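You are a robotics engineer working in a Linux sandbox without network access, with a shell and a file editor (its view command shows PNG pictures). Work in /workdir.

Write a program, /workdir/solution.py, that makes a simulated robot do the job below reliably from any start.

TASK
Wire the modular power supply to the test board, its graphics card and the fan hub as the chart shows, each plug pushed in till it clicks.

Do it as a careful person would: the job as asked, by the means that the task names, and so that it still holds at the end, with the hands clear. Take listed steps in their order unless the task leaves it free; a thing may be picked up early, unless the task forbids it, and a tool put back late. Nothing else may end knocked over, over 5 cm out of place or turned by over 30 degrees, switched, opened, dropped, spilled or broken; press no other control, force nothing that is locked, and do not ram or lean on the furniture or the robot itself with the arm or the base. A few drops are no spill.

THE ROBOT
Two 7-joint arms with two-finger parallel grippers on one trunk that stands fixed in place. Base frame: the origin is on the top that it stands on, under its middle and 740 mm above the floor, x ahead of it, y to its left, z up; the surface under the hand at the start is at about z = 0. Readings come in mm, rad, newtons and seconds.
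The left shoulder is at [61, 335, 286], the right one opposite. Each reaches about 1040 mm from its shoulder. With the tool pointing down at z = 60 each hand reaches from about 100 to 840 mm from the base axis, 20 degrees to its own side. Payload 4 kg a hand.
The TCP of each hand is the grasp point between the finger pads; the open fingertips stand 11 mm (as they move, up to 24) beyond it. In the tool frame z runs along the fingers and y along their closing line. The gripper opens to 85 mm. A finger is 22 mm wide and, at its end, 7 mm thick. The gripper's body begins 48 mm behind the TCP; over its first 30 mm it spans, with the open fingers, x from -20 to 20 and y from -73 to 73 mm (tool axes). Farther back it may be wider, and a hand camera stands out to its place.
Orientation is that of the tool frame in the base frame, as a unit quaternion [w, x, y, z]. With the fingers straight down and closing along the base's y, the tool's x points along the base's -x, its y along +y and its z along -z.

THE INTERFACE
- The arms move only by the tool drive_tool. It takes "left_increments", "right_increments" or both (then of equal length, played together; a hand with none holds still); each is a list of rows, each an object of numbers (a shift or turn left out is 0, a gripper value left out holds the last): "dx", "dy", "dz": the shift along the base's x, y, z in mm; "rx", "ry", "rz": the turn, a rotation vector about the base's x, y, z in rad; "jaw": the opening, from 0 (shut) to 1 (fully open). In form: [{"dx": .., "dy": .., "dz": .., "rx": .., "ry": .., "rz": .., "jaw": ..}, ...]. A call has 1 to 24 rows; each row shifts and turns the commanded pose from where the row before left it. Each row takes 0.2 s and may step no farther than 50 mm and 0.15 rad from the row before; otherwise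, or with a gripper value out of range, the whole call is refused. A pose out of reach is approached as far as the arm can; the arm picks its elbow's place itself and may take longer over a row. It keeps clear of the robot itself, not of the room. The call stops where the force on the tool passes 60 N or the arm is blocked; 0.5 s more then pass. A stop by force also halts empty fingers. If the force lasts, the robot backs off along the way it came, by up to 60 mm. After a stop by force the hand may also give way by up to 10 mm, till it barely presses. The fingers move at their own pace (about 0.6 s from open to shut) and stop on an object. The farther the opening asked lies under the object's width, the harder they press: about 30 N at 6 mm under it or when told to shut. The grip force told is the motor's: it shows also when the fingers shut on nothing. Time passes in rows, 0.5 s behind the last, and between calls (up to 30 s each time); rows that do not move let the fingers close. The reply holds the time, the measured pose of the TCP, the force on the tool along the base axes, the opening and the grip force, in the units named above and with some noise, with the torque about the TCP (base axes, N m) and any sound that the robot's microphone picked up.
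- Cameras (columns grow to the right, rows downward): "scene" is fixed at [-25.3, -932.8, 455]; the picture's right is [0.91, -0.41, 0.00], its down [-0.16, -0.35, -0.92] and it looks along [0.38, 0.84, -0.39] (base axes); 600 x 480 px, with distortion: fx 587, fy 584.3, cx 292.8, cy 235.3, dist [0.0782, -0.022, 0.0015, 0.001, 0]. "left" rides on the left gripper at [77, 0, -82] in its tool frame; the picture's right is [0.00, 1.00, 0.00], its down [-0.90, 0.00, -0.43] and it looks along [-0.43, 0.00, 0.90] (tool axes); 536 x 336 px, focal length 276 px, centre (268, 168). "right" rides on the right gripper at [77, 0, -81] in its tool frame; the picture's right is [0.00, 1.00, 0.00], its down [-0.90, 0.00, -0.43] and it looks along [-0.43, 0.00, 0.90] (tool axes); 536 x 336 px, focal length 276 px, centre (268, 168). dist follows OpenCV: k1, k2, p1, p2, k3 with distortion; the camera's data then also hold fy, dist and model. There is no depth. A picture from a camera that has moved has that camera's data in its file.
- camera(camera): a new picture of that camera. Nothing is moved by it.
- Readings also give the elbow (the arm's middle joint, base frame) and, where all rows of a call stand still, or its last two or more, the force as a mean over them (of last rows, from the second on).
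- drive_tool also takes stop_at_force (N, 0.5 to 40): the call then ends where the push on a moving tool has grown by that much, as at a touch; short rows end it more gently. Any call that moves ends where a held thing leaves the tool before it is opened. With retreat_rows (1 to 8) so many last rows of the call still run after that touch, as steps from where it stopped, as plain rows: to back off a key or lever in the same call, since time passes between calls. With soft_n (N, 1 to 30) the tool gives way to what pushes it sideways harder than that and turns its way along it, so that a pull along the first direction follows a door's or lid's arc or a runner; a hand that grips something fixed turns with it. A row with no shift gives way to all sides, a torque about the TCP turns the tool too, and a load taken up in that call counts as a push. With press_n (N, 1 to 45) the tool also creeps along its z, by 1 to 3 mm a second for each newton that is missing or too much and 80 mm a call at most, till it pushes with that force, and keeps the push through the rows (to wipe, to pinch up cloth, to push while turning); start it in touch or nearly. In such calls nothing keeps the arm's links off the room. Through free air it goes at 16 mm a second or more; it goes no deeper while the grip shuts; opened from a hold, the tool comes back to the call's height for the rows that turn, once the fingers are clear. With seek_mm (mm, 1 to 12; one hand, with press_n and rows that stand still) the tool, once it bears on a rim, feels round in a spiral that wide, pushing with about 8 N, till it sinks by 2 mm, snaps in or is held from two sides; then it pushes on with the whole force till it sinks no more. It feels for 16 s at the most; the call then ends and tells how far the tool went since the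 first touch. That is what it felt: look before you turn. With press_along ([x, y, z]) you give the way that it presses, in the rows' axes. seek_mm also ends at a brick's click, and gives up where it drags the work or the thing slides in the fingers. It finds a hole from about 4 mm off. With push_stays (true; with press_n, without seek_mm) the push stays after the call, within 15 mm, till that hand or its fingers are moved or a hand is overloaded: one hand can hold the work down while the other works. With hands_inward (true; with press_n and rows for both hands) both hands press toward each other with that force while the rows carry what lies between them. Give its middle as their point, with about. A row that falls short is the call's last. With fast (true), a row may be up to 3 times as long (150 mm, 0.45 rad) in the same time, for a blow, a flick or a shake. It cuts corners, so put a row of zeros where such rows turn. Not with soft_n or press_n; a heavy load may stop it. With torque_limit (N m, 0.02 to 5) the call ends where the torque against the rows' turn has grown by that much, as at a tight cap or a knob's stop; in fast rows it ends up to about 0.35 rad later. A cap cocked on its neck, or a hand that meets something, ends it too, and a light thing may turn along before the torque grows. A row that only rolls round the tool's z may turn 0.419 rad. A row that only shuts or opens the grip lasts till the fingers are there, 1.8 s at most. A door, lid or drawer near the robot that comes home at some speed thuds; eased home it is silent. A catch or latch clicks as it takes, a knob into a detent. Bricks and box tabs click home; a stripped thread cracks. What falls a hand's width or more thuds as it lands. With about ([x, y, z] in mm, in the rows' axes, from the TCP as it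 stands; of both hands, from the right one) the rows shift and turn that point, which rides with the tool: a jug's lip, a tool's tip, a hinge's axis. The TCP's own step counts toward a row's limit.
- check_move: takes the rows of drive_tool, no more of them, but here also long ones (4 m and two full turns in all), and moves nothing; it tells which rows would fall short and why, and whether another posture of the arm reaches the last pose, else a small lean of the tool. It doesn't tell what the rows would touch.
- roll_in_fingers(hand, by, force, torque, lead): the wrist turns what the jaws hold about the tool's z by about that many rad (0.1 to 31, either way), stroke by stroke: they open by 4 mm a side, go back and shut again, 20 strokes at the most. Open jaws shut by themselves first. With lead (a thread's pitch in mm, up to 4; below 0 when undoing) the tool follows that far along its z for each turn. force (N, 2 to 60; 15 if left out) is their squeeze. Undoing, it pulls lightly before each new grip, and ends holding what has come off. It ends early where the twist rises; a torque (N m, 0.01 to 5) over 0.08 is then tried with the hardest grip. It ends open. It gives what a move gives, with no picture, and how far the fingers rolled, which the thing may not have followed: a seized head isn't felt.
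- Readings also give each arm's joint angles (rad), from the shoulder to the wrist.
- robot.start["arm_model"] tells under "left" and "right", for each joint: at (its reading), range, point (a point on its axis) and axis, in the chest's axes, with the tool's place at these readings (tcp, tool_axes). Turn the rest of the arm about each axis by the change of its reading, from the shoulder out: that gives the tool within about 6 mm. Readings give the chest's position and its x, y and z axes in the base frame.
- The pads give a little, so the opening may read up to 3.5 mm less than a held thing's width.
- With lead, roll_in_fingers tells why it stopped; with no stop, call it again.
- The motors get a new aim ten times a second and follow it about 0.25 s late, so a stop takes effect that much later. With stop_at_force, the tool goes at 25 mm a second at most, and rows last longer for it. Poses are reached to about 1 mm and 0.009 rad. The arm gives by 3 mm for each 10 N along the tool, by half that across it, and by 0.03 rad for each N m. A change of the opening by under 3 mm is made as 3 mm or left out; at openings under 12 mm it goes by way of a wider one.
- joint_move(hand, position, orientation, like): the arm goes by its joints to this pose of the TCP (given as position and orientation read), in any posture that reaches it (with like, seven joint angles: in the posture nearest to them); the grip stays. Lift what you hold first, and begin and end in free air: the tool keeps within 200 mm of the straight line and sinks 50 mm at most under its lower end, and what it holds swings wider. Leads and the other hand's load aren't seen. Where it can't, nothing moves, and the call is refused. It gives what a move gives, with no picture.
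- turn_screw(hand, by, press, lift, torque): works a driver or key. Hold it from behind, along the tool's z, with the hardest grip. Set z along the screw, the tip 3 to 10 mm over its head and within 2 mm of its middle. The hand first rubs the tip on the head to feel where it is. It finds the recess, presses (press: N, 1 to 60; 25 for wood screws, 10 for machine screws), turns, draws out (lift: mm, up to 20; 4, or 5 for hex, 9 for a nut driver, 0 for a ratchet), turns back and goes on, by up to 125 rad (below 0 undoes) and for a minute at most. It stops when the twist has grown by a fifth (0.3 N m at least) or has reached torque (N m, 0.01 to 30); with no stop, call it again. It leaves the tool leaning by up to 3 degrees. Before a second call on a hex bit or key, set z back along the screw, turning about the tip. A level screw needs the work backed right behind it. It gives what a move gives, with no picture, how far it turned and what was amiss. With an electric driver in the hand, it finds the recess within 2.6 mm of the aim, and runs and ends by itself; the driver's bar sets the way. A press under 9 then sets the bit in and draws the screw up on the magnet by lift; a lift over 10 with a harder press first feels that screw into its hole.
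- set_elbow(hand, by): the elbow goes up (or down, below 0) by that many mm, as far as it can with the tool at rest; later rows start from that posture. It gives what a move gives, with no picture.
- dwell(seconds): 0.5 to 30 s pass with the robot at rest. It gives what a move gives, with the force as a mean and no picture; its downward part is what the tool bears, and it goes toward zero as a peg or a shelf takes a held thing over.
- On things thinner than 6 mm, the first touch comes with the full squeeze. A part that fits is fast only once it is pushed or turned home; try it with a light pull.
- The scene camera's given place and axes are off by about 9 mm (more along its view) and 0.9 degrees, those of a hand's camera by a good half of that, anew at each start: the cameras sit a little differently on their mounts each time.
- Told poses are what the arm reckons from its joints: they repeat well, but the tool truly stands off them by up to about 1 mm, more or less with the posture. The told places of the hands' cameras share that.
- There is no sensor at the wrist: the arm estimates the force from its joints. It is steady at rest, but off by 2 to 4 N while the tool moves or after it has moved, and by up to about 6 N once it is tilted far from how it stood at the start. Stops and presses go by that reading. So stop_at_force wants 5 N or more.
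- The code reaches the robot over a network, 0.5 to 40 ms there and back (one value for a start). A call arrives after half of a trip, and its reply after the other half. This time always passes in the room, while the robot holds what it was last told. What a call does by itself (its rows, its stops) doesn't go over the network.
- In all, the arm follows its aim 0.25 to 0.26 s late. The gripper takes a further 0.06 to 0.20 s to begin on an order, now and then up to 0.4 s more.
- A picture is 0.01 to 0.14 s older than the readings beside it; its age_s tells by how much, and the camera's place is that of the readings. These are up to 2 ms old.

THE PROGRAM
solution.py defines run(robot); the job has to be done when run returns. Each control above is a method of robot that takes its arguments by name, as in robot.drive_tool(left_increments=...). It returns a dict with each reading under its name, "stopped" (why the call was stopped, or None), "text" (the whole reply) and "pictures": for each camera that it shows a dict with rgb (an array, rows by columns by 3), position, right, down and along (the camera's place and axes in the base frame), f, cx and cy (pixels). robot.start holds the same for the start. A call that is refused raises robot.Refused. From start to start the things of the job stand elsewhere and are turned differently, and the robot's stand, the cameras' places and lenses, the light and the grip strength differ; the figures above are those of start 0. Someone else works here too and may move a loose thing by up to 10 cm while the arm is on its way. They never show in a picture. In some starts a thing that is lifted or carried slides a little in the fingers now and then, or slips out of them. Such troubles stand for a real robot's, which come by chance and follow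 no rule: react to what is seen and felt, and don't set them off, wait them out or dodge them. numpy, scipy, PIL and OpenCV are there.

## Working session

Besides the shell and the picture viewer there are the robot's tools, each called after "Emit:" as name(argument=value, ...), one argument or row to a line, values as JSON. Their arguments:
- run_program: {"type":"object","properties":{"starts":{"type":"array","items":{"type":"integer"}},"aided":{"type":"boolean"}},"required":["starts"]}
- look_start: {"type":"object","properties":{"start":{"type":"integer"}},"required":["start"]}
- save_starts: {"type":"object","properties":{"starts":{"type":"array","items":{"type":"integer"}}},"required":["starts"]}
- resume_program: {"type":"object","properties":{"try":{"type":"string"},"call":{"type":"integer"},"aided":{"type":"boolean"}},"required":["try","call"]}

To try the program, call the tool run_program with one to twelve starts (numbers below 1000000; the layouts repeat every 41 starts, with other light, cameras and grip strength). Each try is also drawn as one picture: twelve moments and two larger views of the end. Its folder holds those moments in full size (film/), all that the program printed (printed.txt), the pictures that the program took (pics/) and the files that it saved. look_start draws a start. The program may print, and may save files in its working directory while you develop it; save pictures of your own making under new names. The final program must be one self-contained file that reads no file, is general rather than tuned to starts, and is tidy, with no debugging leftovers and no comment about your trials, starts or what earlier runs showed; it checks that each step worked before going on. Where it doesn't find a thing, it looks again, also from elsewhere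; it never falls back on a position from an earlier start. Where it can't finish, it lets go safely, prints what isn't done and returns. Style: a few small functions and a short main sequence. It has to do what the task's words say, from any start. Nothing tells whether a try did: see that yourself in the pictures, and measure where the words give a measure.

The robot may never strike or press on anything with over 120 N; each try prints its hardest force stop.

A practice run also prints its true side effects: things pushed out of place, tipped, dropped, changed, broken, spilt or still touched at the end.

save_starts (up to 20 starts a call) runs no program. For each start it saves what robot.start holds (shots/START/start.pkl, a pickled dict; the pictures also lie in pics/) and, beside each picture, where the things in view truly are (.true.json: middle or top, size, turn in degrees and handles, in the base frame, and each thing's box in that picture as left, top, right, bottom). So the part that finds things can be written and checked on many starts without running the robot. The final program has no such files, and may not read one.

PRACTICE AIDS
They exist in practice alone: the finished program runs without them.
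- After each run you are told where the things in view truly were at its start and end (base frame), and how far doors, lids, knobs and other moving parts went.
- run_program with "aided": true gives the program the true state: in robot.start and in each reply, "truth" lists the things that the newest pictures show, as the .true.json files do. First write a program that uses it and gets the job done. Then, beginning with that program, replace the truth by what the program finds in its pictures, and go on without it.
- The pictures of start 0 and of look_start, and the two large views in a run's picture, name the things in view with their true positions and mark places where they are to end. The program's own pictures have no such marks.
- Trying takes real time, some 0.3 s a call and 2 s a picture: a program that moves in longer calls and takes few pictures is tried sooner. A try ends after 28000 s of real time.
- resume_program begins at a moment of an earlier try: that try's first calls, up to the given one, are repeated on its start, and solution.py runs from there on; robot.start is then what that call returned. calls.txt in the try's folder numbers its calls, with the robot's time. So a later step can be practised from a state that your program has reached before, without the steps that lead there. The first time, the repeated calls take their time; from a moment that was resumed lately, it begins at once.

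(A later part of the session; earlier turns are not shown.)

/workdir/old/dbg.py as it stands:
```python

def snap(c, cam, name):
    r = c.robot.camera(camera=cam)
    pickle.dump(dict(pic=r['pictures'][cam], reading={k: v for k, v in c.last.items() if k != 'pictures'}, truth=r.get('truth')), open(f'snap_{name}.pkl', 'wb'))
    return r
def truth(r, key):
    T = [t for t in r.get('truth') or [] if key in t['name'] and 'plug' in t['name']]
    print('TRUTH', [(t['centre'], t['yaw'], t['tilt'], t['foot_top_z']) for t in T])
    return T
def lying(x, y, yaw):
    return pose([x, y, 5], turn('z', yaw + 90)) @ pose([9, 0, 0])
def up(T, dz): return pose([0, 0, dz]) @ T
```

```bash
cd /workdir; cat p8_act.py dbg.py
```

```text
# ---------------------------------------------------------------- handling plugs

WIRING = (('black', 'power supply'), ('black', 'test board'), ('blue', 'power supply'), ('blue', 'fan hub'),
          ('white', 'test board'), ('white', 'power supply'), ('red', 'test board'), ('red', 'power supply'))
ATTEMPTS = 10
SQUARE, ASKEW = np.array([[2.5, 0.7, 2.5, 1.5, 8, 1.5], [2.5, 1, 2.5, 8, 8, 8]])
HOPS = [(0, 0), (0, 1.8), (0, -1.8), (0, 3.6), (0, -3.6)] + [(y, z) for z in (0, 1.8, -1.8) for y in (2, -2)] + [(0, 5.4), (0, -5.4)]


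def depth(job, P):
    """How far a plug's nose reaches past the socket's rim."""
    return (inv(job.socket) @ P)[0, 3] + 9.5


def at_socket(job, P):
    return norm(change(P, job.socket)[0]) < 22 and angle(P, job.socket) < 0.7


def close_on(arm, grip, plug, held):
    """Shuts the jaws on a plug or its lead. They bring it to the pose `held`, unless they catch it by its edges."""
    extra = arm.jaws(grip.width - 12) - grip.width
    if not -4 - 3 * (grip.kind == 'flat') < extra < 4.5:
        arm.jaws(grip.width + 2 * PLAY)
        raise Trouble('the jaws missed the plug')
    doubt = ASKEW if extra > 0.9 else SQUARE
    arm.grip = Record(pose=inv(plug if doubt is ASKEW else held) @ arm.tool, width=arm.width, kind=grip.kind, doubt=doubt)


def release(arm):
    arm.jaws(arm.grip.width + 2 * PLAY)
    arm.grip = None


def check_hold(arm):
    if arm.width < max(arm.grip.width - 4.5, 1):
        raise Trouble('the plug slipped out of the fingers')


def gauge(job, arm, views, wider=1):
    """Corrects the grip by how the plug is seen to sit in the fingers."""
    check_hold(arm)
    arm.grip.pose = inv(refit(job.colour, views, arm.plug, wider * arm.grip.doubt)) @ arm.tool


def slip_in(arm, grip, held):
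    """Comes at a lying plug from before its nose, parting the leads beside it with the fingers. Tells whether the hand got there."""
    rear = apply(grip.pose, [(x, 0, tip(grip.width) - z) for x in span(11) for z in (0, 16)])[:, 0].min()
    before = held @ ahead(14 - rear)
    if grip.kind == 'lead' or abs(held[2, 0]) > 0.3 or grip_costs(arm.cell, [grip], before, -1)[0] >= BLOCKED:
        return False
    tool = before @ grip.pose @ back(tip(0) - tip(grip.width) + 0.5)
    arm.shift(poised(held @ grip.pose, 25))
    arm.jaws(2)
    arm.shift(poised(tool, 22))
    if not arm.ease(tool):
        return False
    arm.jaws(grip.width + 2 * PLAY)
    return arm.ease(held @ grip.pose)


def pick(cell, job, plugs, views):
    """Takes one of the plugs, off the table or out of the socket. Returns the arm that holds it."""
    choice = plan_pick(cell, job, plugs, views)
    arm, grip, job.near, job.hinge = choice.arm, choice.grip, choice.plug[:3, 3], apply(choice.plug, [-100, 0, 0])
    print(' pick', choice.use, arm.name, grip.kind, grip.lean, round(grip.pose[0, 3]), six(choice.plug), round(choice.total))  # dbg
    job.tried.append((grip.kind, choice.held @ grip.pose))
    arm.other.retire()
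    arm.jaws(grip.width + 2 * PLAY)
    arm.reach(poised(choice.held @ grip.pose, 60), choice.postures[0])
    arm.shift(poised(choice.held @ grip.pose, 25))
    seen = refit(job.colour, views := [arm.see()], choice.plug, [0.8, 0.8, 0.4, 2, 2, 2])
    if np.dot(quality(PLUGS[job.colour], views, seen), [4, 1]) < -0.05:
        raise Trouble('the plug is no longer there')
    plug, held = (pose(change(choice.plug, seen)[0]) @ P for P in (choice.plug, choice.held))
    arm.shift(poised(held @ grip.pose, 15))
    if not (arm.ease(held @ grip.pose) or slip_in(arm, grip, held)):
        raise Trouble('something is in the way of the fingers')
    close_on(arm, grip, plug, held)
    arm.shift(pose(-20 * job.socket[:3, 0] if at_socket(job, plug) else [0, 0, 25 + 25 * (grip.kind == 'lead')]) @ arm.tool, 10)
    check_hold(arm)
    return arm


def hand_over(job, giver):
    """Passes the plug to the other hand and returns that arm."""
    taker, plan = giver.other, plan_handover(job, giver, giver.grip, giver.plug, giver.joints, 150)
    if plan.cost >= BLOCKED:
        raise Trouble('the plug must be taken anew')
    print(' handover', round(plan.cost), six(plan.place))  # dbg
    giver.follow(*route(giver.cell, giver.plug, plan.place) @ giver.grip.pose)
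    check_hold(giver)
    taker.jaws(WIDTH[job.colour] + 3 * PLAY)
    taker.reach(standoff(plan.tool), plan.posture)
    for gap in (25, 12):
        gauge(job, giver, [giver.see(), taker.see()])
        take, P = choose_take(job, giver), giver.plug
        taker.shift(P @ take.pose @ back(gap))
    print('  take', take.lean, take.pose[:3, 0].round(1), round(take.front), hands_apart(giver.grip, [take]).round(1))  # dbg
    away = P @ ahead(12) @ giver.grip.pose @ back(20)
    if not taker.ease(P @ take.pose):
        raise Trouble('something is in the way of the fingers')
    close_on(taker, take, P, P)
    release(giver)
    giver.shift(away)
    giver.withdraw()
    giver.retire()
    check_hold(taker)
    return taker


def bring(job, arm):
    """Carries the held plug before its socket."""
    _, *way, last = approach(arm.cell, arm.plug, job.socket) @ arm.grip.pose
    arm.follow(*way, then=[last])


def line_up(job, arm, helped):
    """Measures how the held plug stands to the socket; if `helped` or in doubt, also from the side with the other hand's camera."""
    socket, views, expected = job.socket, [arm.see()], arm.plug
    side = socket[:3, 1] * np.sign(socket[:3, 1] @ (arm.other.shoulder - socket[:3, 3]))
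    if helped:
        with suppress(Trouble):
            views.append(arm.other.look(apply(socket, [(-38, 0, 0), (-26, 0, 0), (-10, 0, 0), (-1, 0, 0)]), 185, side + 0.2 * socket[:3, 2] + [0, 0, 0.35]))
    sockets = [locate_socket(job, arm, view) for view in views]
    job.socket = sockets[0]
    print('  sockets', *[six(inv(arm.cell.socket(job)) @ T)[:3] for T in sockets])  # dbg
    views = [view.among(arm.cell.known(), job.socket @ inv(T)) for view, T in zip(views, sockets)]
    gauge(job, arm, views, 1 + helped / 2)
    note('ready', job.colour, arm.plug)  # dbg
    surprise = norm(apply(arm.plug, CORNERS[job.colour]) - apply(expected, CORNERS[job.colour]), axis=1).max()
    if not helped and (surprise > 3.2 or np.dot(quality(PLUGS[job.colour], views, arm.plug), [1, 0.3]) < 0.19):
        print('  doubt', round(surprise, 1))  # dbg
        arm.grip.pose = inv(expected) @ arm.tool
        line_up(job, arm, True)
    elif grip_costs(arm.cell, [arm.grip], job.socket @ ahead(-3), -5)[0] >= BLOCKED:
        raise Trouble('the plug has turned in the fingers')


def unload(arm, idle):
    """Gives way until the hand bears no more than `idle`."""
    for _ in range(8):
        if norm(arm.force - idle) < 4:
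            break
        arm.jog(0.4 * (arm.force - idle), 1)


def clicked(job, arm):
    return arm.cell.heard('snap', job.since) > 0


def press(job, arm, forces, travel=8, **options):
    """Pushes towards the socket with one force after the other, until the click is heard or the hand has gone too far."""
    start = arm.tool
    for force in forces:
        if not clicked(job, arm) and norm(change(start, arm.tool)[0]) < travel:
            arm.drive([{}] * 7, press_n=force, press_along=job.socket[:3, 0].tolist(), **options)


def aim(job, arm, deep, y=0, z=0):
    """The tool's pose that puts the plug's nose so deep into the socket, at an offset across it."""
    return job.socket @ pose([deep - 9.5, y, z]) @ arm.grip.pose


def back_off(job, arm, deep):
    """Draws the plug straight back till its nose is less deep than that. The arm first gives up the push that is in it."""
    for _ in range(3):
        if depth(job, arm.plug) > deep:
            arm.shift(pose((deep - 7 - depth(job, arm.plug)) * job.socket[:3, 0]) @ arm.tool)


def feel_rim(job, arm, y):
    """The depth at which the plug meets the socket's rim, at an offset across it."""
    back_off(job, arm, -7)
    arm.shift(aim(job, arm, -9, y))
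    arm.shift(aim(job, arm, 8, y), 1.5, 6)
    press(job, arm, [12])
    print(' rim', round(depth(job, arm.plug), 1))  # dbg
    return depth(job, arm.plug)


def enter(job, arm):
    """Feels for the socket's mouth at small offsets. Returns the tool's pose from which the plug's nose went in, or None."""
    rim = feel_rim(job, arm, 4.2)
    if abs(rim) > 2.8 and not clicked(job, arm):
        rim = min(rim, feel_rim(job, arm, -4.2), key=abs)
    for y, z in HOPS * int(abs(rim) < 8):
        check_hold(arm)
        if clicked(job, arm):
            break
        back_off(job, arm, rim - 1.5)
        for _ in range(2):
            arm.shift(aim(job, arm, rim - 2.5, y, z))
        entry = arm.tool
        press(job, arm, [12])
        print(' hop', y, z, round(depth(job, arm.plug) - rim, 1), (inv(job.socket) @ arm.plug)[1:3, 3].round(1))  # dbg
        if 1.3 < depth(job, arm.plug) - rim < 7.5:
            press(job, arm, [20], soft_n=3)
            if depth(job, arm.plug) - rim > 3.3:
                return entry
    return arm.tool if clicked(job, arm) else None


def push_home(job, arm, entry):
    """Pushes harder. Where that tilts the plug, so that the hand drifts from where it entered, the plug is steered straight again."""
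    axis, _, across = job.socket[:3, :3].T
    deep, drift = depth(job, arm.plug), lambda: change(entry, arm.tool)[0] @ across
    press(job, arm, [26], soft_n=3)
    tilt = np.sign(drift()) * (abs(drift()) > 2)
    for force in (26, 26, 26, 31) if tilt else [31]:
        if clicked(job, arm) or depth(job, arm.plug) > deep + 6:
            break
        if tilt * drift() > 0:
            print(' steer', round(drift(), 1))  # dbg
            arm.jog(-3 * tilt * across, 6, press_n=5, press_along=axis.tolist())
        press(job, arm, [force])


def is_caught(job, arm):
    """Whether the plug's nose sticks in the socket, so that the hand cannot follow a nudge to either side."""
    check_hold(arm)
    places = []
    for nudge_by in (4, -8, 4):
        arm.jog(nudge_by * job.socket[:3, 1], 3)
        places.append(arm.tool[:3, 3] @ job.socket[:3, 1])
    print(' caught', round(np.ptp(places), 1))  # dbg
    return np.ptp(places) < 4.2


def push_from_behind(job, arm):
    """Pushes a plug that sticks in its socket home, with the corners of the fingers against the middle of its back."""
    held, wide, rear = inv(job.socket) @ arm.tool, arm.grip.width, np.clip(depth(job, arm.plug), 3, 6) - 22.7
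    width, lean = max(wide - 16, WIRE[job.colour] + 2), np.degrees(np.arctan2(held[0, 2], -held[2, 2]))
    tool = leaning(np.clip((lean + 90) % 360 - 90, 10, 170)) @ (HALF_TURN if held[1, 1] > 0 else pose())
    tool = pose([0, 0, 2 * np.sign(tool[2, 2])]) @ tool @ pose([-11 * np.sign(tool[0, 0]), 0, -tip(width)])
    release(arm)
    arm.shift(job.socket @ ahead(rear - 8) @ tool)
    arm.jaws(width)
    idle = arm.force
    arm.shift(job.socket @ ahead(rear - 5) @ tool)
    arm.shift(job.socket @ ahead(-11) @ tool, 1.5, 6)
    d = [(inv(job.socket) @ arm.tool @ inv(tool))[0, 3] + 22.7]  # dbg
    press(job, arm, (20, 27, 33, 39, 45, 45), 14, soft_n=3)
    print(' wedge', np.round(d + [(inv(job.socket) @ arm.tool @ inv(tool))[0, 3] + 22.7], 1), arm.cell.heard('snap', job.since))  # dbg
    unload(arm, idle)
    arm.jaws(wide + 2 * PLAY)


def insert(job, arm):
    """Finds the socket's mouth with the held plug and pushes the plug in till it clicks."""
    job.since = len(arm.cell.sounds)
    for helped in (False, True, True):
        line_up(job, arm, helped)
        idle = arm.force
        if (entry := enter(job, arm)) is not None:
            push_home(job, arm, entry)
            print(' depth', round(depth(job, arm.plug), 1), clicked(job, arm))  # dbg
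            unload(arm, idle)
            if clicked(job, arm) or is_caught(job, arm):
                break
        back_off(job, arm, -13)
        arm.shift(aim(job, arm, -20))
    else:
        raise Trouble('the plug did not find the socket')
    if clicked(job, arm):
        release(arm)
    else:
        press(job, arm, [15])
        unload(arm, idle)
        push_from_behind(job, arm)
    if not clicked(job, arm):
        raise Trouble('the plug did not click')


def lay_down(job, arm):
    """Sets the held plug down on a free place or, if there is no way to one, on whatever is under it."""
    for _ in range(3):
        job.near = arm.plug[:3, 3]
        check_hold(arm)
        with suppress(Trouble):
            if at_socket(job, arm.plug):
                back_off(job, arm, -13)
            *way, last = plan_lay_down(job, arm)
            arm.follow(*way)
            break
    else:
        last = raised(arm.tool, 12 - arm.plug[2, 3])
    job.near = arm.plug[:3, 3]
    print(' laid', six(last @ inv(arm.grip.pose)))  # dbg
    arm.shift(last, 3, 8)


def free_hands(cell, job):
    """Lays down what the hands still hold and brings the arms to their waiting places, the idle one first."""
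    for arm in sorted(cell.arms, key=lambda arm: (arm.grip is not None, -arm.width)):
        if arm.grip:
            with suppress(Trouble):
                lay_down(job, arm)
        for attempt in range(3):
            with suppress(Trouble):
                if arm.grip:
                    release(arm)
                if attempt or arm.room(apply(arm.tool, arm.fingers)).min() < 45 or arm.width < 10:
                    arm.jaws(max(arm.width, 25))
                    arm.withdraw()
                arm.retire()
                break


def connect(cell, job):
    """One attempt to put a plug of the job's lead into the job's socket."""
    job.views = measure_fixture(cell, job)
    job.socket = cell.socket(job)
    job.anchor = next((T for (_, colour), (T, _) in cell.seated.items() if colour == job.colour), None)
    job.takes = socket_grips(cell, job)
    stuck, job.since = plug_in_socket(job, job.views) if job.since else None, 0
    if job.anchor is not None and job.attempts == 1:
        job.near = (job.home + job.anchor[:3, 3]) / 2 * [1, 1, 0]
    arm = pick(cell, job, *(find_plugs(cell, job) if stuck is None else ([stuck], job.views)))
    if plan_direct(job, arm, arm.grip, arm.plug, arm.joints) >= BLOCKED:
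        arm = hand_over(job, arm)
    bring(job, arm)
    insert(job, arm)
    cell.seated[job.fixture, job.colour] = cell.socket(job), plug_parts(job.colour)
    if job.colour == 'black' and job.anchor is not None:
        cell.keep_out.append((cell.things['power supply'][0], BLACK_LOOP))
    print(f'ok {job.colour[:3]}-{job.fixture[0]}')  # dbg


def find_popped(cell, jobs, count):
    """After plugs were heard coming out, looks into the jobs' sockets in turn till they are found."""
    for job in jobs:
        if count and (seat := cell.seated.pop((job.fixture, job.colour), None)):
            with suppress(Trouble):
                P = plug_in_socket(job, measure_fixture(cell, job))
                if P is None or depth(job, P) < 6:
                    print(f'the {job.colour} plug came out of the {job.fixture}')
                    count, job.near = count - 1, job.socket[:3, 3]
                    continue
            cell.seated[job.fixture, job.colour] = seat


def attempt(cell, job, jobs):
    since, job.attempts = len(cell.sounds), job.attempts + 1
    print(' JOB', job.colour, job.fixture, job.attempts - 1)  # dbg
    try:
        connect(cell, job)
    except Trouble as trouble:
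        print(f'{job.colour} plug, {job.fixture}: {trouble}')
    free_hands(cell, job)
    find_popped(cell, sorted(jobs, key=lambda other: (other.colour != job.colour, other is not job, other.fixture != job.fixture)), cell.heard('pop', since))


def run(robot):
    cell, jobs = Cell(robot), []
    for colour, fixture in WIRING:
        home = np.array([330., 300 if colour in ('white', 'red') else -300, 0])
        jobs.append(Record(colour=colour, fixture=fixture, home=home, near=home, tried=[], attempts=0, vain_searches=0, since=0))
    undone = lambda: [job for job in jobs if (job.fixture, job.colour) not in cell.seated]
    try:
        survey(cell)
        while job := next((job for job in undone() if job.attempts < ATTEMPTS), None):
            attempt(cell, job, jobs)
    except Trouble as trouble:
        print(trouble)
    for job in undone():
        print(f'Not done: the {job.colour} plug is not in the {job.fixture}.')

import re, pickle, time, traceback, warnings
warnings.filterwarnings('ignore')
class Logger:
    """development wrapper: logs each call, saves pictures with readings and truth"""
    def __init__(self, robot):
        self.r, self.start, self.Refused, self.last, self.n, self.k = robot, robot.start, robot.Refused, robot.start, 0, 0
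        self.truth = robot.start.get('truth'); self.alltruth = {}; self.cell = None; self.notes = []
    def refresh(self, cam):
        self.camera(camera=cam); return ''
    def record(self, name, kw, r):
        slim = lambda r: r and {k: v for k, v in r.items() if k not in ('pictures', 'arm_model', 'truth')}
        with open('calls.pkl', 'ab') as f: pickle.dump((self.k, name, kw, slim(self.last), slim(r)), f)
    def state(self):
        c = self.cell
        return c and dict(things=dict(c.things), seated=dict(c.seated), keep_out=list(c.keep_out), lens={a.name: a.lens for a in c.arms}, tint={a.name: a.tint for a in c.arms}, rest={a.name: a.rest for a in c.arms}, grip={a.name: a.grip for a in c.arms}, call=self.k)
    def __getattr__(self, name):
        def f(**kw):
            self.k += 1
            try:
                r = getattr(self.r, name)(**kw)
            except self.r.Refused as e:
                self.record(name, kw, None); print(f'    #{self.k} REFUSED', name, str(e)[:300]); raise
            if name != 'camera': self.record(name, kw, r)
            if name == 'camera':
                pickle.dump(dict(cam=kw['camera'], pic=r['pictures'][kw['camera']], reading={k: v for k, v in self.last.items() if k not in ('pictures', 'arm_model')}, truth=r.get('truth'), state=self.state()), open(f'snap_{self.n:03d}.pkl', 'wb'))
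                self.truth = r.get('truth')
                for nm in {t['name'] for t in self.truth or []}: self.alltruth[nm] = [t for t in self.truth if t['name'] == nm]
                print(f'    #{self.k} snap {self.n} {kw["camera"]}'); self.n += 1
                return r
            self.last = r
            h = kw.get('hand') or ('left' if 'left_increments' in kw else 'right')
            opts = {k: (np.round(v, 2).tolist() if k == 'press_along' else v) for k, v in kw.items() if k not in ('hand', 'position', 'orientation', 'like') and not k.endswith('increments')}
            extra = {k: v for k, v in r.items() if not k.startswith(('left', 'right', 'chest', 'stop', 'hardest')) and k not in ('t', 'text', 'pictures', 'truth')}
            if name == 'joint_move':
                print(f'    #{self.k} jm', h[0], r['t'], r[h + '_position'], 'e', round(float(norm(np.subtract(r[h + '_position'], kw['position']))), 1), 'q', np.round(r[h + '_joint angles'], 1).tolist(), 'dq', round(float(np.abs(np.subtract(r[h + '_joint angles'], kw['like'])).max()), 2), 'F', r[h + '_contact_force'], 'w', r[h + '_width'], (r['stopped'] or '')[:200], extra or '')
            else:
                print(f'    #{self.k} dr', h[0], r['t'], r[h + '_position'], 'F', r[h + '_contact_force'], 'T', r[h + '_ft_torque'], 'w', r[h + '_width'], r[h + '_gripper_force'], opts or '', (r['stopped'] or '')[:110], extra or '')
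            return r
        return f

def six(T): return np.r_[T[:3, 3], np.degrees(Rot.from_matrix(T[:3, :3]).as_rotvec())].round(1)
np.set_printoptions(suppress=True, precision=2, linewidth=200, legacy='1.25')
def note(what, colour, P, *more):
    ts = [t for t in LOG.truth or [] if t['name'].startswith(colour) and 'plug' in t['name']]
    c = apply(P, [-8.8, 0, 1.8]); txt = ''
    if ts:
        t = min(ts, key=lambda t: norm(c - t['centre']))
        txt = f"| truth-est {((t['centre'] - c) @ P[:3, :3]).round(1)} yaw {t['yaw'] + 90} tilt {t['tilt']} z {t['foot_top_z']}"
    ypr = Rot.from_matrix(P[:3, :3]).as_euler('ZYX', degrees=True).round().astype(int)
    print(' ', what, colour, P[:3, 3].round(1), ypr, *more, txt)
    LOG.notes.append((LOG.n - 1, what, colour, P)); pickle.dump(LOG.notes, open('notes.pkl', 'wb'))
_init = Cell.__init__
def _hook(self, robot):
    _init(self, robot); robot.cell = self
Cell.__init__ = _hook
def restore(robot, state):
    robot.start.setdefault('pictures', {}).update({n: dict(position=[0, 0, 0], right=[1, 0, 0], down=[0, 1, 0], along=[0, 0, 1]) for n in ('left', 'right')})
    cell = Cell(robot); cell.things, cell.seated, cell.keep_out = dict(state['things']), dict(state['seated']), list(state['keep_out'])
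    for a in cell.arms:
        a.lens, a.tint, a.rest, a.grip = state['lens'][a.name], state['tint'][a.name], state.get('rest', {}).get(a.name, a.joints), state.get('grip', {}).get(a.name)
    return cell
_attempt = attempt
def attempt(cell, job, jobs):
    if job.attempts >= 6: raise Trouble('abort')
    _attempt(cell, job, jobs)
_run = run
def run(robot):
    global LOG
    import sys
    out = sys.stdout
    sys.stdout = open('log.txt', 'w', buffering=1)
    LOG = Logger(robot)
    try:
        _run(LOG)
    except Exception:
        print(traceback.format_exc())
    sys.stdout.close(); sys.stdout = out
    text = open('log.txt').read()
    print(text.count('\nok '), 'ok;', text.count("'pop"), 'pops;', '; '.join(re.sub(r'^(...)\w* plug, (.).*?: (the )?', r'\1-\2:', l)[:36] for l in text.split('\n') if l and not l.startswith((' ', 'ok', 'bench', 'Not')))[-300:])
```

```bash
cd /workdir; cat t11.py; cat lg2.sh at.sh t81.py; cat lib.py | head -60; for r in 144 132 135; do echo == $r; grep -n "no free way\|did not get" runs/040_start$r/log.txt; done
```

```text
from lib import *
def fake(s):
    c=Cell.__new__(Cell); c.last=dict(s['reading']); st=s['state']; th=st['things']
    if 'seated' in st: c.things,c.seated,c.keep_out=dict(th),dict(st['seated']),list(st['keep_out'])
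    else:
        c.things={k:v for k,v in th.items() if isinstance(k,str) and k!='walls'}; c.seated={k:v for k,v in th.items() if isinstance(k,tuple)}; c.keep_out=[th['walls']]
        if len(c.seated)>=2: c.keep_out.append((th['power supply'][0],BLACK_LOOP))
    c.last['pictures']={n:dict(position=[0,0,0],right=[1,0,0],down=[0,1,0],along=[0,0,1]) for n in ('left','right')}
    c.left,c.right=c.arms=Arm(c,'left'),Arm(c,'right')
    for a in c.arms:
        a.lens=st['lens'][a.name]; a.tint=st['tint'][a.name]
        a.rest=st['rest'][a.name] if 'rest' in st else np.array([.8,-.3,.5,2,.1,1.4,2.7] if a.side>0 else [-1.4,.6,-2.3,2,.4,1.6,2.2])
    for a in c.arms:
        if 1: a.rest=min([a.plan([pose([250,y*a.side,400],turn('ZY',0,180))]) for y in ((430,400) if a.side>0 else (580,550))],key=lambda w:w[0])[1][0]
    return c
def fakejob(c,colour,fixture):
    j=Record(colour=colour,fixture=fixture,tried=[],attempts=1,vain_searches=0,since=0,home=np.array([330.,-300 if colour in('black','blue') else 300,0])); j.socket=c.socket(j)
    j.anchor=next((T for (_,k),(T,_) in c.seated.items() if k==colour),None); j.takes=socket_grips(c,j); return j
#!/bin/bash
grep -E '^ (pick|depth|laid|JOB|handover|hop|wedge|rim|caught)|^  (ready|in sock)|^[a-zA-Z]|'"'pop" runs/$1/log.txt | sed -E 's/^  ready [a-z]+ \[[^]]*\] \[[^]]*\] +\| truth-est/  rdy/; s/ z \[.*//; s/^ +(#[0-9]+).*pop.*/ POP\1/; s/ +/ /g; s/pick ([a-z]+) ([a-z])[a-z]+ ([a-z]+ -?[0-9]+) -?[0-9]+ \[.*\]/\1 \2 \3/; s/(handover [0-9]+) .*/\1/; s/ hop [-0-9.]+ [-0-9.]+ ([-0-9.]+) \[.*/~\1/; s/ yaw / y/; s/ tilt / t/; s/\.0 t/ t/; s/^(...)[a-z]* plug, (.)[a-z ]*: (the )?/XX \1-\2 /; s/ in socket\? ([-0-9.]+) \[ *([-0-9.]+).*/ in?\1,\2/; s/laid \[ *([-0-9]+)[.0-9]* ([-0-9]+).*/laid \1 \2/; s/True/T/; s/False/F/; s/depth /d/' | awk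 '/^ JOB/{printf "\n"; next} /^~/{printf "%s", $0; next} {printf " |%s", substr($0,1,60)}' | sed 's/| /|/g; s/\[ /[/g'; echo
#!/bin/bash
# at.sh RUN "JOB text" from-pattern [to-pattern] [width]
awk -v j=" JOB $2" 'index($0,j)==1{f=1;next} /^ JOB/{f=0} f' runs/$1/log.txt | grep -v '^  option' | sed -n "/$3/,/${4:-NEVER}/p" | sed -E "s/, 'press_along': \[[^]]*\]//; s/stopped in row ([0-9]+) \((left|right) hand\): /STOP\1 /; s/the force on the tool changed by as much as was asked[^{]*/touch/; s/^ +//; s/, /,/g; s/ T \[[^]]*\]//; s/ q \[[^]]*\]//; s/'//g; s/ +/ /g; s/stop_at_force/saf/" | cut -c1-${5:-150}
exec(open('/workdir/lib.py').read())
run,a,b=sys.argv[1],int(sys.argv[2]),int(sys.argv[3])
for k,name,kw,last,r in calls(run):
    if a<=k<=b and r:
        h=kw.get('hand') or ('left' if 'left_increments' in kw else 'right')
        rows=kw.get(h+'_increments',[]); mv=np.array([[x.get(c,0) for c in ('dx','dy','dz')] for x in rows]).sum(0) if rows else ''
        T=pose(r[h+'_position'], Rot.from_quat(np.roll(r[h+'_orientation'],-1)).as_matrix())
        print(k,name[0],h[0],mv,r[h+'_position'],'z',T[:3,2].round(2),'y',T[:3,1].round(2),np.round(r[h+'_joint angles'],2),r['stopped'] and r['stopped'][:40], [ (x,r[x]) for x in r if not x.startswith(('left','right','chest','stop','hardest','head','t'))] , r['text'][:int(sys.argv[4])] if len(sys.argv)>4 else '')
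import pickle, glob, time, sys
for _p in ('p1_head.py','p2_arm.py','p3_vision.py','p4_things.py','p5_cell.py','p6_plugs.py','p7_plan.py','p8_act.py'):
    try: exec(open('/workdir/'+_p).read())
    except FileNotFoundError: pass
from mont import mont
np.set_printoptions(suppress=True, precision=2, linewidth=200)
def snap(run, n):
    return pickle.load(open(glob.glob(f'/workdir/runs/{run}/snap_{n:03d}.pkl' if isinstance(n,int) else f'/workdir/runs/{run}/snap_{n}.pkl')[0], 'rb'))
def tool_of(s, cam=None):
    cam=cam or s['cam']; r=s['reading']
    return pose(r[cam+'_position'], Rot.from_quat(np.roll(r[cam+'_orientation'],-1)).as_matrix())
def six(T): return np.r_[T[:3,3], np.degrees(Rot.from_matrix(T[:3,:3]).as_rotvec())]
def project(view,P):
    q=apply(inv(view.camera),np.atleast_2d(P)); return q[:,:2]/q[:,2:]*view.focus+view.centre
def draw(view, items, centre=None, half=60, s=4, gamma=0.7, hw=None):
    """items: (shape, T[, colour])"""
    c=project(view, centre)[0] if centre is not None else np.array(view.centre)
    hw=hw or half
    M=np.array([[s,0,(hw-c[0])*s],[0,s,(half-c[1])*s]],float)
    im=cv2.warpAffine(view.picture['rgb'],M,(int(2*hw*s),int(2*half*s)),flags=cv2.INTER_CUBIC)
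    im=(255*(im/255.)**gamma).astype(np.uint8)
    for it in items:
        sh,T=it[:2]; col=it[2] if len(it)>2 else (0,255,0)
        f=sh.facing(apply(inv(T),view.camera[:3,3])[None])[0]
        m=(f>0.02)&(sh.areas==0)
        for p in project(view,apply(T,sh.points[m])):
            q=(M@np.r_[p,1]).round().astype(int)
            if abs(q).max()<1e4: cv2.circle(im,tuple(int(k) for k in q),1,col,-1)
    return im
ST=[0,3,5,9,12,14,17,20,21,25,26,38]
def calib(snaps):
    views=[View(s['pic'],inv(tool_of(s))@told(s['pic']),(0,0)) for s in snaps]
    w=snaps[0]['reading'][snaps[0]['cam']+'_width']
    seeds=nudge(random.normal(size=(400,6))*[4,4,6,0,0,0],np.zeros(3))
    P,W=fit(Shape(pads(w),2.),views,seeds,[1,1,1,.2,.2,.2],fading(1.5,24),straying(np.eye(4),[6,6,6,.4,.4,.4]))
    return inv(views[0].camera)@inv(P[0])@views[0].camera
def truth_pose(t):
    R=turn('z',t['yaw']+90); return pose(np.array(t['centre'])+R@[9,0,-2],R)
def mkview(s,M,tint,known=()):
    return View(s['pic'],told(s['pic'])@M,tint,[(tool_of(s,c),hand_parts(s['reading'][c+'_width'])) for c in ('left','right')]+list(known))
def snaps(run):
    return [pickle.load(open(f,'rb')) for f in sorted(glob.glob(f'/workdir/runs/{run}/snap_[0-9]*.pkl'))]
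def tags(run):
    d={}
    for l in open(f'/workdir/runs/{run}/log.txt'):
        if l.startswith(' TAG'): d.setdefault(l.split()[1],[]).append(int(l.split()[2]))
    return d
RUNS=["014_start3","015_start9","015_start12","015_start17","015_start25"]
def tune(parts, obs, step=1., rng=2., rounds=2, skip=(), sym=()):
    """obs: list of (view, T). coordinate search on the bounds of each box"""
    def score(ps):
        sh=Shape(ps,step); return sum(v.score(sh,T[None,None],0.15)[0].item() for v,T in obs)
    for r in range(rounds):
        for i,p in enumerate(parts):
            for side in ('low','high'):
                for k in range(3):
                    if (i,side,k) in skip: continue
                    a=getattr(p,side); x0=a[k]; ds=np.linspace(-rng,rng,9)/(1+r*1.5); sc=[]
                    for d in ds:
                        a[k]=x0+d; sc.append(score(parts) if (p.high>p.low).all() else -1e9)
== 144
102:black plug, power supply: no free way for the left arm
== 132
88:black plug, power supply: no free way for the left arm
== 135
958:red plug, power supply: no free way for the left arm
```

```bash
cd /workdir; sed -n 60,104p runs/040_start144/log.txt | cut -c1-220; echo; sed -n 60,90p runs/040_start132/log.txt | cut -c1-220; echo;  sed -n 940,960p runs/040_start135/log.txt | cut -c1-220
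```

```text
    #56 jm r 106.2 [275.8, -345.3, 215.5] e 0.8 q [2.0, -0.7, 1.9, 2.0, -2.8, -1.5, -1.5] dq 0.05 F [0.2, -0.6, 0.0] w 85.1  
    #57 jm r 108.3 [251.4, -336.1, 65.6] e 0.4 q [2.3, -0.8, 2.3, 2.2, -2.7, -1.0, -1.5] dq 0.08 F [0.7, -0.7, 0.0] w 85.1  
    #58 snap 11 right
    #59 jm r 111.0 [265.3, -363.8, 215.2] e 0.3 q [2.0, -0.7, 1.8, 2.0, -2.8, -1.5, -1.4] dq 0.06 F [0.1, -0.8, -0.5] w 85.1  
    #60 jm r 112.7 [276.2, -330.5, 208.0] e 0.5 q [1.9, -0.8, 1.6, 2.1, -2.8, -1.4, -1.1] dq 0.06 F [0.1, -1.2, -0.1] w 85.1  
    #61 jm r 114.7 [286.4, -296.9, 215.0] e 0.6 q [1.8, -0.8, 1.5, 2.1, -2.8, -1.2, -0.6] dq 0.04 F [0.3, -1.7, 0.2] w 85.1  
    #62 jm r 116.4 [279.4, -283.7, 119.0] e 0.3 q [2.0, -0.8, 1.8, 2.3, -2.7, -0.9, -0.6] dq 0.06 F [0.0, -1.8, 0.4] w 85.1  
    #63 snap 12 right
    #64 jm r 118.4 [277.4, -310.2, 215.8] e 0.4 q [1.7, -0.8, 1.5, 2.2, -2.8, -1.2, -0.6] dq 0.04 F [0.9, -1.0, -0.2] w 85.1  
    #65 jm r 120.3 [299.2, -299.7, 288.9] e 0.4 q [1.5, -0.5, 1.0, 2.1, -2.8, -1.3, -0.6] dq 0.04 F [0.9, -1.2, -0.5] w 85.1  
    #66 jm r 122.3 [299.0, -252.9, 312.9] e 0.4 q [1.2, -0.2, 0.5, 2.0, -2.8, -1.3, -0.7] dq 0.05 F [1.0, -0.9, 0.6] w 85.1  
    #67 jm r 124.1 [288.0, -196.6, 278.9] e 0.4 q [1.0, 0.1, 0.1, 1.9, -2.8, -1.4, -0.7] dq 0.03 F [0.4, -1.0, 0.1] w 85.1  
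    #68 jm r 125.9 [258.4, -150.6, 213.4] e 0.8 q [0.8, 0.4, -0.3, 1.9, -2.8, -1.4, -0.7] dq 0.01 F [1.1, -1.6, -1.6] w 85.1  
    #69 jm r 127.5 [256.7, -167.3, 119.4] e 0.3 q [0.8, 0.6, -0.3, 2.0, -2.8, -1.1, -0.8] dq 0.02 F [0.1, -0.6, 0.3] w 85.1  
    #70 snap 13 right
  plug black [ 248.5 -229.7    5.1] [-29  -1   0] -0.8 0.26 0.84 | truth-est [-0.4 -0.9  0.1] yaw -29.0 tilt 90 z [0.0, 14.0]
  plug black [ 206.6 -304.3    5. ] [-29   0   0] -0.8 0.26 0.81 | truth-est [-0.4 -1.3  0.1] yaw -29.0 tilt 90 z [0.0, 14.0]
  option socket left body 0 [-1. -0.  0.] -14 20.5 10.6 28.9
  option socket left body 10 [-1.  -0.  -0.2] -16 22.9 9.9 30.3
  option socket left body 0 [1. 0. 0.] -14 27.5 6.9 34.0
  option socket left body -10 [-1.  -0.   0.2] -11 21.3 17.1 38.3
 pick socket left body 0 -14 [ 248.5 -229.7    5.1   -0.2   -0.5  -29.1] 29
    #71 jm r 146.1 [202.6, -256.0, 222.8] e 0.6 q [0.8, 0.3, -0.4, 2.2, -2.8, -1.5, -0.9] dq 0.02 F [-0.4, -0.7, -0.3] w 85.1  
    #72 jm r 149.0 [466.0, -269.0, 211.6] e 0.5 q [0.9, 0.3, 0.3, 2.2, -2.1, -0.7, -1.0] dq 0.03 F [-1.5, -1.2, -0.8] w 85.1  
    #73 jm r 151.9 [538.5, -341.1, 254.0] e 0.2 q [1.1, 0.2, 1.1, 2.3, -1.4, 0.0, -1.1] dq 0.04 F [-2.1, -1.0, -0.2] w 85.1  
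    #74 jm r 154.7 [478.1, -449.6, 272.2] e 0.9 q [0.8, 0.2, 1.6, 2.1, -0.9, 0.8, -1.4] dq 0.1 F [-0.8, -1.1, -1.2] w 85.1  
    #75 jm r 157.9 [265.6, -483.8, 315.5] e 0.3 q [0.5, 0.3, 2.0, 2.0, -0.6, 1.6, -1.6] dq 0.14 F [0.5, -1.9, 0.5] w 85.1  
    #76 jm r 159.6 [249.7, -550.3, 400.1] e 0.4 q [0.5, 0.5, 2.1, 1.6, -0.4, 1.8, -1.6] dq 0.09 F [1.1, -0.7, -0.6] w 85.1  
    #77 dr l 160.5 [250.1, 429.8, 400.0] F [1.5, 0.0, 1.6] T [0.11, 0.42, -0.05] w 66.4 0.0   
    #78 jm l 162.4 [167.9, 373.6, 376.5] e 0.3 q [-1.7, -0.7, -0.7, 1.9, -0.1, 1.8, -1.9] dq 0.02 F [-0.9, 0.0, 1.0] w 66.4  
    #79 REFUSED joint_move it found no way there; nothing moved
    #80 dr l 165.8 [192.8, 408.4, 430.7] F [-0.3, 0.1, 1.0] T [-0.09, 0.06, -0.05] w 66.4 0.0 {'stop_at_force': 18}  
    #81 jm l 168.5 [152.7, 393.3, 489.8] e 0.2 q [-1.8, -0.7, -0.4, 1.6, -0.1, 1.9, -2.5] dq 0.02 F [1.3, 0.2, 0.4] w 66.4  
    #82 jm l 170.8 [319.1, 463.5, 673.5] e 0.5 q [-1.8, -0.8, -0.4, 1.4, -0.5, 1.4, -2.2] dq 0.02 F [0.3, 0.0, 1.9] w 66.4  
    #83 jm l 173.2 [399.0, 333.3, 936.4] e 0.5 q [-1.8, -0.9, -0.3, 1.2, -0.9, 0.8, -1.9] dq 0.03 F [2.4, 0.7, 0.2] w 66.4  
    #84 jm l 175.6 [327.8, 76.8, 1097.4] e 1.0 q [-1.8, -1.0, -0.3, 1.1, -1.3, 0.2, -1.6] dq 0.02 F [1.6, 1.0, 0.7] w 66.4  
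    #85 jm l 178.0 [-132.2, -26.2, 1044.7] e 0.9 q [-1.9, -1.0, 0.3, 1.2, -1.4, -0.4, -1.6] dq 0.03 F [0.5, 0.8, -1.5] w 66.4  
    #86 REFUSED joint_move it found no way there; nothing moved
    #87 dr l 179.0 [-134.8, -31.6, 1035.5] F [0.0, 1.2, -0.7] T [0.15, 0.06, -0.07] w 66.4 0.0 {'stop_at_force': 18}  
    #88 REFUSED joint_move it found no way there; nothing moved
    #89 dr l 180.3 [-134.8, -31.4, 1035.6] F [-0.1, 0.9, -0.7] T [0.12, 0.07, -0.09] w 66.4 0.0 {'stop_at_force': 18}  
    #90 jm l 187.4 [-146.7, -128.3, 846.9] e 0.5 q [-2.4, -0.5, 2.0, 1.5, -2.0, 1.3, -2.4] dq 1.74 F [0.3, 0.2, -0.3] w 66.4  
black plug, power supply: no free way for the left arm
    #91 jm l 191.1 [-25.7, -258.7, 721.1] e 1.9 q [-2.6, -0.3, 2.2, 1.7, -2.0, 1.0, -2.6] dq 0.09 F [-1.0, 0.5, -1.4] w 66.4  
    #92 REFUSED joint_move it found no way there; nothing moved

    #56 jm r 108.4 [345.2, -427.1, 84.6] e 0.8 q [2.3, -0.8, 2.4, 1.9, -2.6, -1.1, -1.3] dq 0.1 F [0.4, 0.8, 1.9] w 85.3  
    #57 snap 11 right
    #58 jm r 110.6 [352.2, -449.5, 219.4] e 0.4 q [2.2, -0.6, 2.2, 1.7, -2.8, -1.5, -1.2] dq 0.11 F [-0.5, 0.6, 0.5] w 85.3  
    #59 jm r 112.4 [308.7, -435.4, 189.8] e 0.9 q [1.7, -0.8, 1.9, 1.9, -2.8, -1.4, -1.0] dq 0.06 F [-0.5, 2.1, 0.0] w 85.3  
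    #60 jm r 114.3 [281.4, -422.7, 213.5] e 0.4 q [1.3, -0.9, 1.5, 2.1, -2.8, -1.3, -0.8] dq 0.03 F [0.4, 1.4, -0.6] w 85.3  
    #61 jm r 116.4 [282.3, -396.8, 70.0] e 0.2 q [1.5, -1.0, 2.0, 2.3, -2.6, -0.8, -0.6] dq 0.07 F [-0.4, 1.5, 0.4] w 85.3  
    #62 snap 12 right
    #63 jm r 118.9 [263.5, -429.7, 213.7] e 0.2 q [1.2, -0.9, 1.5, 2.1, -2.8, -1.3, -0.7] dq 0.04 F [-0.3, 1.5, -0.9] w 85.3  
    #64 jm r 120.9 [296.0, -401.8, 200.6] e 0.3 q [1.7, -0.8, 1.8, 2.0, -2.8, -1.4, -1.0] dq 0.05 F [-0.6, 1.2, -0.2] w 85.3  
    #65 jm r 122.8 [333.6, -365.0, 218.3] e 0.4 q [2.2, -0.6, 2.0, 1.8, -2.8, -1.5, -1.3] dq 0.08 F [-0.9, 0.4, 0.0] w 85.3  
    #66 jm r 124.6 [315.2, -361.6, 83.6] e 0.2 q [2.4, -0.8, 2.2, 2.0, -2.6, -1.1, -1.4] dq 0.08 F [-1.0, 1.1, 0.8] w 85.3  
    #67 snap 13 right
  plug black [ 305.5 -406.6    5.4] [27 -1  0] -0.0 0.29 0.84 | truth-est [ 0.6  0.4 -0.1] yaw 27.0 tilt 90 z [0.0, 14.0]
  plug black [ 266.7 -330.     5.5] [27 -1 -1] -0.5 0.29 0.8 | truth-est [ 0.6  0.8 -0.2] yaw 27.0 tilt 90 z [0.0, 14.0]
  option socket left body 0 [-1. -0.  0.] -14 33.7 11.3 43.4
  option socket left body -10 [-1.  -0.   0.2] -11 34.4 13.5 49.0
  option socket left body 0 [1. 0. 0.] -14 40.7 8.4 48.9
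  option socket left body -10 [ 1.   0.  -0.2] -11 41.4 9.9 54.4
  option socket right body -10 [-1.  -0.   0.2] -11 42.7 14.3 59.8
 pick socket left body 0 -14 [ 266.7 -330.     5.5   -0.4   -1.1   26.6] 43
    #68 jm r 142.2 [326.1, -383.7, 218.9] e 0.7 q [2.2, -0.6, 2.0, 1.8, -2.8, -1.5, -1.3] dq 0.08 F [-0.7, 1.1, -0.4] w 85.3  
    #69 jm r 144.4 [486.1, -576.6, 275.8] e 0.8 q [1.8, -0.4, 2.0, 1.8, -2.4, -0.9, -1.3] dq 0.1 F [1.0, -1.1, 1.1] w 85.3  
    #70 jm r 146.8 [543.5, -720.7, 473.2] e 0.7 q [1.5, -0.2, 1.9, 1.8, -2.1, -0.4, -1.3] dq 0.13 F [1.8, -2.7, -0.9] w 85.3  
    #71 jm r 149.3 [544.5, -721.6, 624.5] e 0.3 q [1.1, 0.0, 2.0, 1.7, -1.6, 0.3, -1.5] dq 0.13 F [0.1, -2.1, -1.4] w 85.3  
    #72 jm r 151.6 [529.2, -668.6, 605.8] e 0.6 q [1.0, 0.2, 2.1, 1.7, -1.3, 0.8, -1.4] dq 0.13 F [0.0, -1.7, -0.4] w 85.3  
    #73 jm r 153.6 [430.1, -642.5, 476.3] e 0.4 q [0.7, 0.3, 2.1, 1.6, -0.9, 1.2, -1.5] dq 0.13 F [1.9, -0.2, -1.5] w 85.3  
    #74 jm r 155.7 [250.6, -579.7, 399.9] e 0.7 q [0.4, 0.5, 2.0, 1.6, -0.4, 1.7, -1.6] dq 0.08 F [1.5, -1.0, 0.3] w 85.3  
    #75 dr l 156.8 [249.8, 400.2, 400.0] F [0.4, 0.0, 1.7] T [0.21, 0.09, 0.16] w 66.2 0.1   
black plug, power supply: no free way for the left arm
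 JOB black power supply 1
    #76 jm r 161.2 [381.2, -379.0, 310.8] e 0.6 q [1.2, 0.5, 1.9, 1.8, -0.4, 1.4, -2.1] dq 0.09 F [0.4, -0.9, 0.1] w 85.3  

  refit red [256.1 137.7   8.6] [ 87  20 -89] [ 0.4  0.2 -0.4 -0.2 -0.7  0.9] 102 102 [0.36 0.58] | truth-est [-0.6 -0.2 -0.2] yaw 175.0 tilt 68 z [-2.0, 26.0]
    #753 dr r 1428.7 [254.4, 155.6, 42.3] F [0.8, 0.3, 0.5] T [-0.09, 0.15, 0.2] w 25.5 0.1 {'stop_at_force': 20}  {'head pan, tilt': [-0.234, 1.161]}
    #754 dr r 1430.2 [255.2, 155.5, 26.8] F [-1.5, 1.7, 1.6] T [-0.25, -0.21, 0.13] w 25.5 0.1 {'stop_at_force': 8}  {'head pan, tilt': [-0.234, 1.161]}
    #755 dr r 1431.3 [255.2, 155.5, 26.8] F [-0.7, 2.6, 0.6] T [-0.38, -0.09, 0.1] w 12.0 38.8   {'head pan, tilt': [-0.234, 1.161]}
    #756 dr r 1432.8 [255.0, 155.2, 52.2] F [-1.4, 0.0, -1.7] T [-0.08, -0.16, 0.17] w 12.0 38.8 {'stop_at_force': 20}  {'head pan, tilt': [-0.234, 1.161]}
 handover 31 [ 217.1 -188.3  197.5  -49.6    8.5   53.9]
    #757 jm r 1444.2 [255.0, 154.7, 153.2] e 0.5 q [1.1, 0.8, -0.2, 1.3, 0.2, 1.3, 0.2] dq 0.01 F [-0.5, 3.5, -0.8] w 12.0  {'head pan, tilt': [-0.234, 1.161]}
    #758 jm r 1446.1 [250.4, 40.6, 171.0] e 0.8 q [0.9, 0.6, -0.0, 1.6, -0.2, 1.2, 0.4] dq 0.04 F [0.4, 1.5, 0.4] w 12.0  {'head pan, tilt': [-0.234, 1.161]}
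    #759 jm r 1447.8 [245.7, -72.5, 189.3] e 0.4 q [0.5, 0.4, -0.0, 1.9, -0.4, 1.3, 0.6] dq 0.01 F [-0.2, 3.3, -2.8] w 12.0  {'head pan, tilt': [-0.234, 1.161]}
    #760 jm r 1449.7 [240.9, -186.8, 207.7] e 0.5 q [0.0, 0.5, -0.0, 2.0, -0.4, 1.4, 0.7] dq 0.01 F [2.7, 3.2, 0.4] w 12.0  {'head pan, tilt': [-0.234, 1.161]}
    #761 dr l 1450.6 [250.4, 400.3, 400.4] F [0.0, -1.5, -2.0] T [-0.02, -0.1, 0.04] w 35.7 0.0   {'head pan, tilt': [-0.234, 1.161]}
    #762 jm l 1453.5 [335.1, 310.0, 397.3] e 1.1 q [-1.7, -0.8, -0.9, 1.6, -0.4, 1.7, -2.0] dq 0.03 F [-1.0, -2.0, 0.3] w 35.7  {'head pan, tilt': [-0.234, 1.161]}
    #763 jm l 1455.7 [154.7, 414.1, 439.1] e 0.2 q [-2.0, -0.8, -0.3, 1.8, -0.2, 1.8, -1.8] dq 0.01 F [2.0, -2.5, 0.0] w 35.7  {'head pan, tilt': [-0.234, 1.161]}
    #764 jm l 1458.0 [33.0, 333.4, 398.1] e 0.4 q [-2.2, -0.9, 0.3, 2.0, -0.0, 1.8, -1.6] dq 0.01 F [0.3, -1.8, 0.6] w 35.7  {'head pan, tilt': [-0.234, 1.161]}
    #765 REFUSED joint_move it found no way there; nothing moved
    #766 dr l 1461.1 [46.5, 306.6, 371.6] F [-2.1, -2.6, 0.3] T [0.22, -0.26, -0.04] w 35.7 0.1 {'stop_at_force': 18}  {'head pan, tilt': [-0.234, 1.161]}
    #767 REFUSED joint_move it found no way there; nothing moved
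    #768 dr l 1462.2 [46.4, 306.6, 371.7] F [-2.0, -2.5, 0.3] T [0.22, -0.24, -0.03] w 35.7 0.1 {'stop_at_force': 18}  {'head pan, tilt': [-0.234, 1.161]}
red plug, power supply: no free way for the left arm
    #769 jm l 1465.8 [121.7, 385.8, 411.1] e 0.4 q [-1.8, -0.8, -0.2, 1.9, -0.2, 1.8, -2.1] dq 0.01 F [-1.1, -3.9, -0.7] w 35.7  {'head pan, tilt': [-0.234, 1.161]}
    #770 jm l 1467.8 [250.4, 399.7, 399.9] e 0.5 q [-1.8, -0.5, -0.7, 1.8, -0.3, 1.7, -2.1] dq 0.03 F [-1.2, -2.5, -1.9] w 35.7  {'head pan, tilt': [-0.234, 1.161]}
```

```bash
cd /workdir; cat t38.py; sed -n 60,100p lib.py
```

```text
from t11 import *
import io,contextlib
def cases(run):
    L=open(f'runs/{run}/log.txt').read().split('\n'); N=[k for k in pickle.load(open(f'runs/{run}/notes.pkl','rb')) if k[1]=='plug']; job=None
    for l in L:
        if l.startswith('    #') and ' snap ' in l: last=int(l.split()[2])
        if l.startswith(' JOB'): job=l.split()
        if l.startswith(' pick') or 'no hand can' in l:
            Ps=[k[3] for k in N if k[0]==last]
            if Ps: yield job,last,Ps
def setup(run,job,last):
    c=fake(snap(run,last)); j=fakejob(c,job[1],' '.join(job[2:4])); return c,j,[rview(snap(run,n)) for n in (last-1,last)]
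if __name__=='__main__':
  for run in sys.argv[2:]:
    for job,last,Ps in cases(run):
        if not ' '.join(job[1:]).startswith(sys.argv[1]): continue
        c,j,vs=setup(run,job,last); t=time.time(); buf=io.StringIO()
        try:
            with contextlib.redirect_stdout(buf): o=plan_pick(c,j,Ps,vs)
            print(run,job[1:],last,'->',o.use,o.arm.name,o.grip.kind,o.grip.lean,'cost',round(o.cost),round(o.effort),round(o.total),six(o.plug).round(),f'{time.time()-t:.0f}s',flush=True)
            if o.use=='table': print(buf.getvalue())
        except Trouble as e: print(run,job,e)
                        a[k]=x0+d; sc.append(score(parts) if (p.high>p.low).all() else -1e9)
                    a[k]=x0+ds[np.argmax(np.array(sc)-1e-3*abs(ds)*sc[4])]
    for p in parts: print(p.colour,np.c_[p.low,p.high].round(1).tolist())
class FakeCell(Cell):
    def __init__(self, things): self.things=things
def rview(s, state=None):
    st=state or s['state']; T=tool_of(s)
    return View(s['pic'],T@st['lens'][s['cam']],st['tint'][s['cam']],[t for n,t in st['things'].items() if n not in('unseen','walls')]+list(st.get('seated',{}).values())+[(tool_of(s,c),hand_parts(s['reading'][c+'_width'])) for c in ('left','right')])
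def note(*a): pass
six=lambda T: np.r_[T[:3,3], np.degrees(Rot.from_matrix(T[:3,:3]).as_rotvec())]
def calls(run):
    with open(f'/workdir/runs/{run}/calls.pkl','rb') as f:
        while True:
            try: yield pickle.load(f)
            except EOFError: return
```

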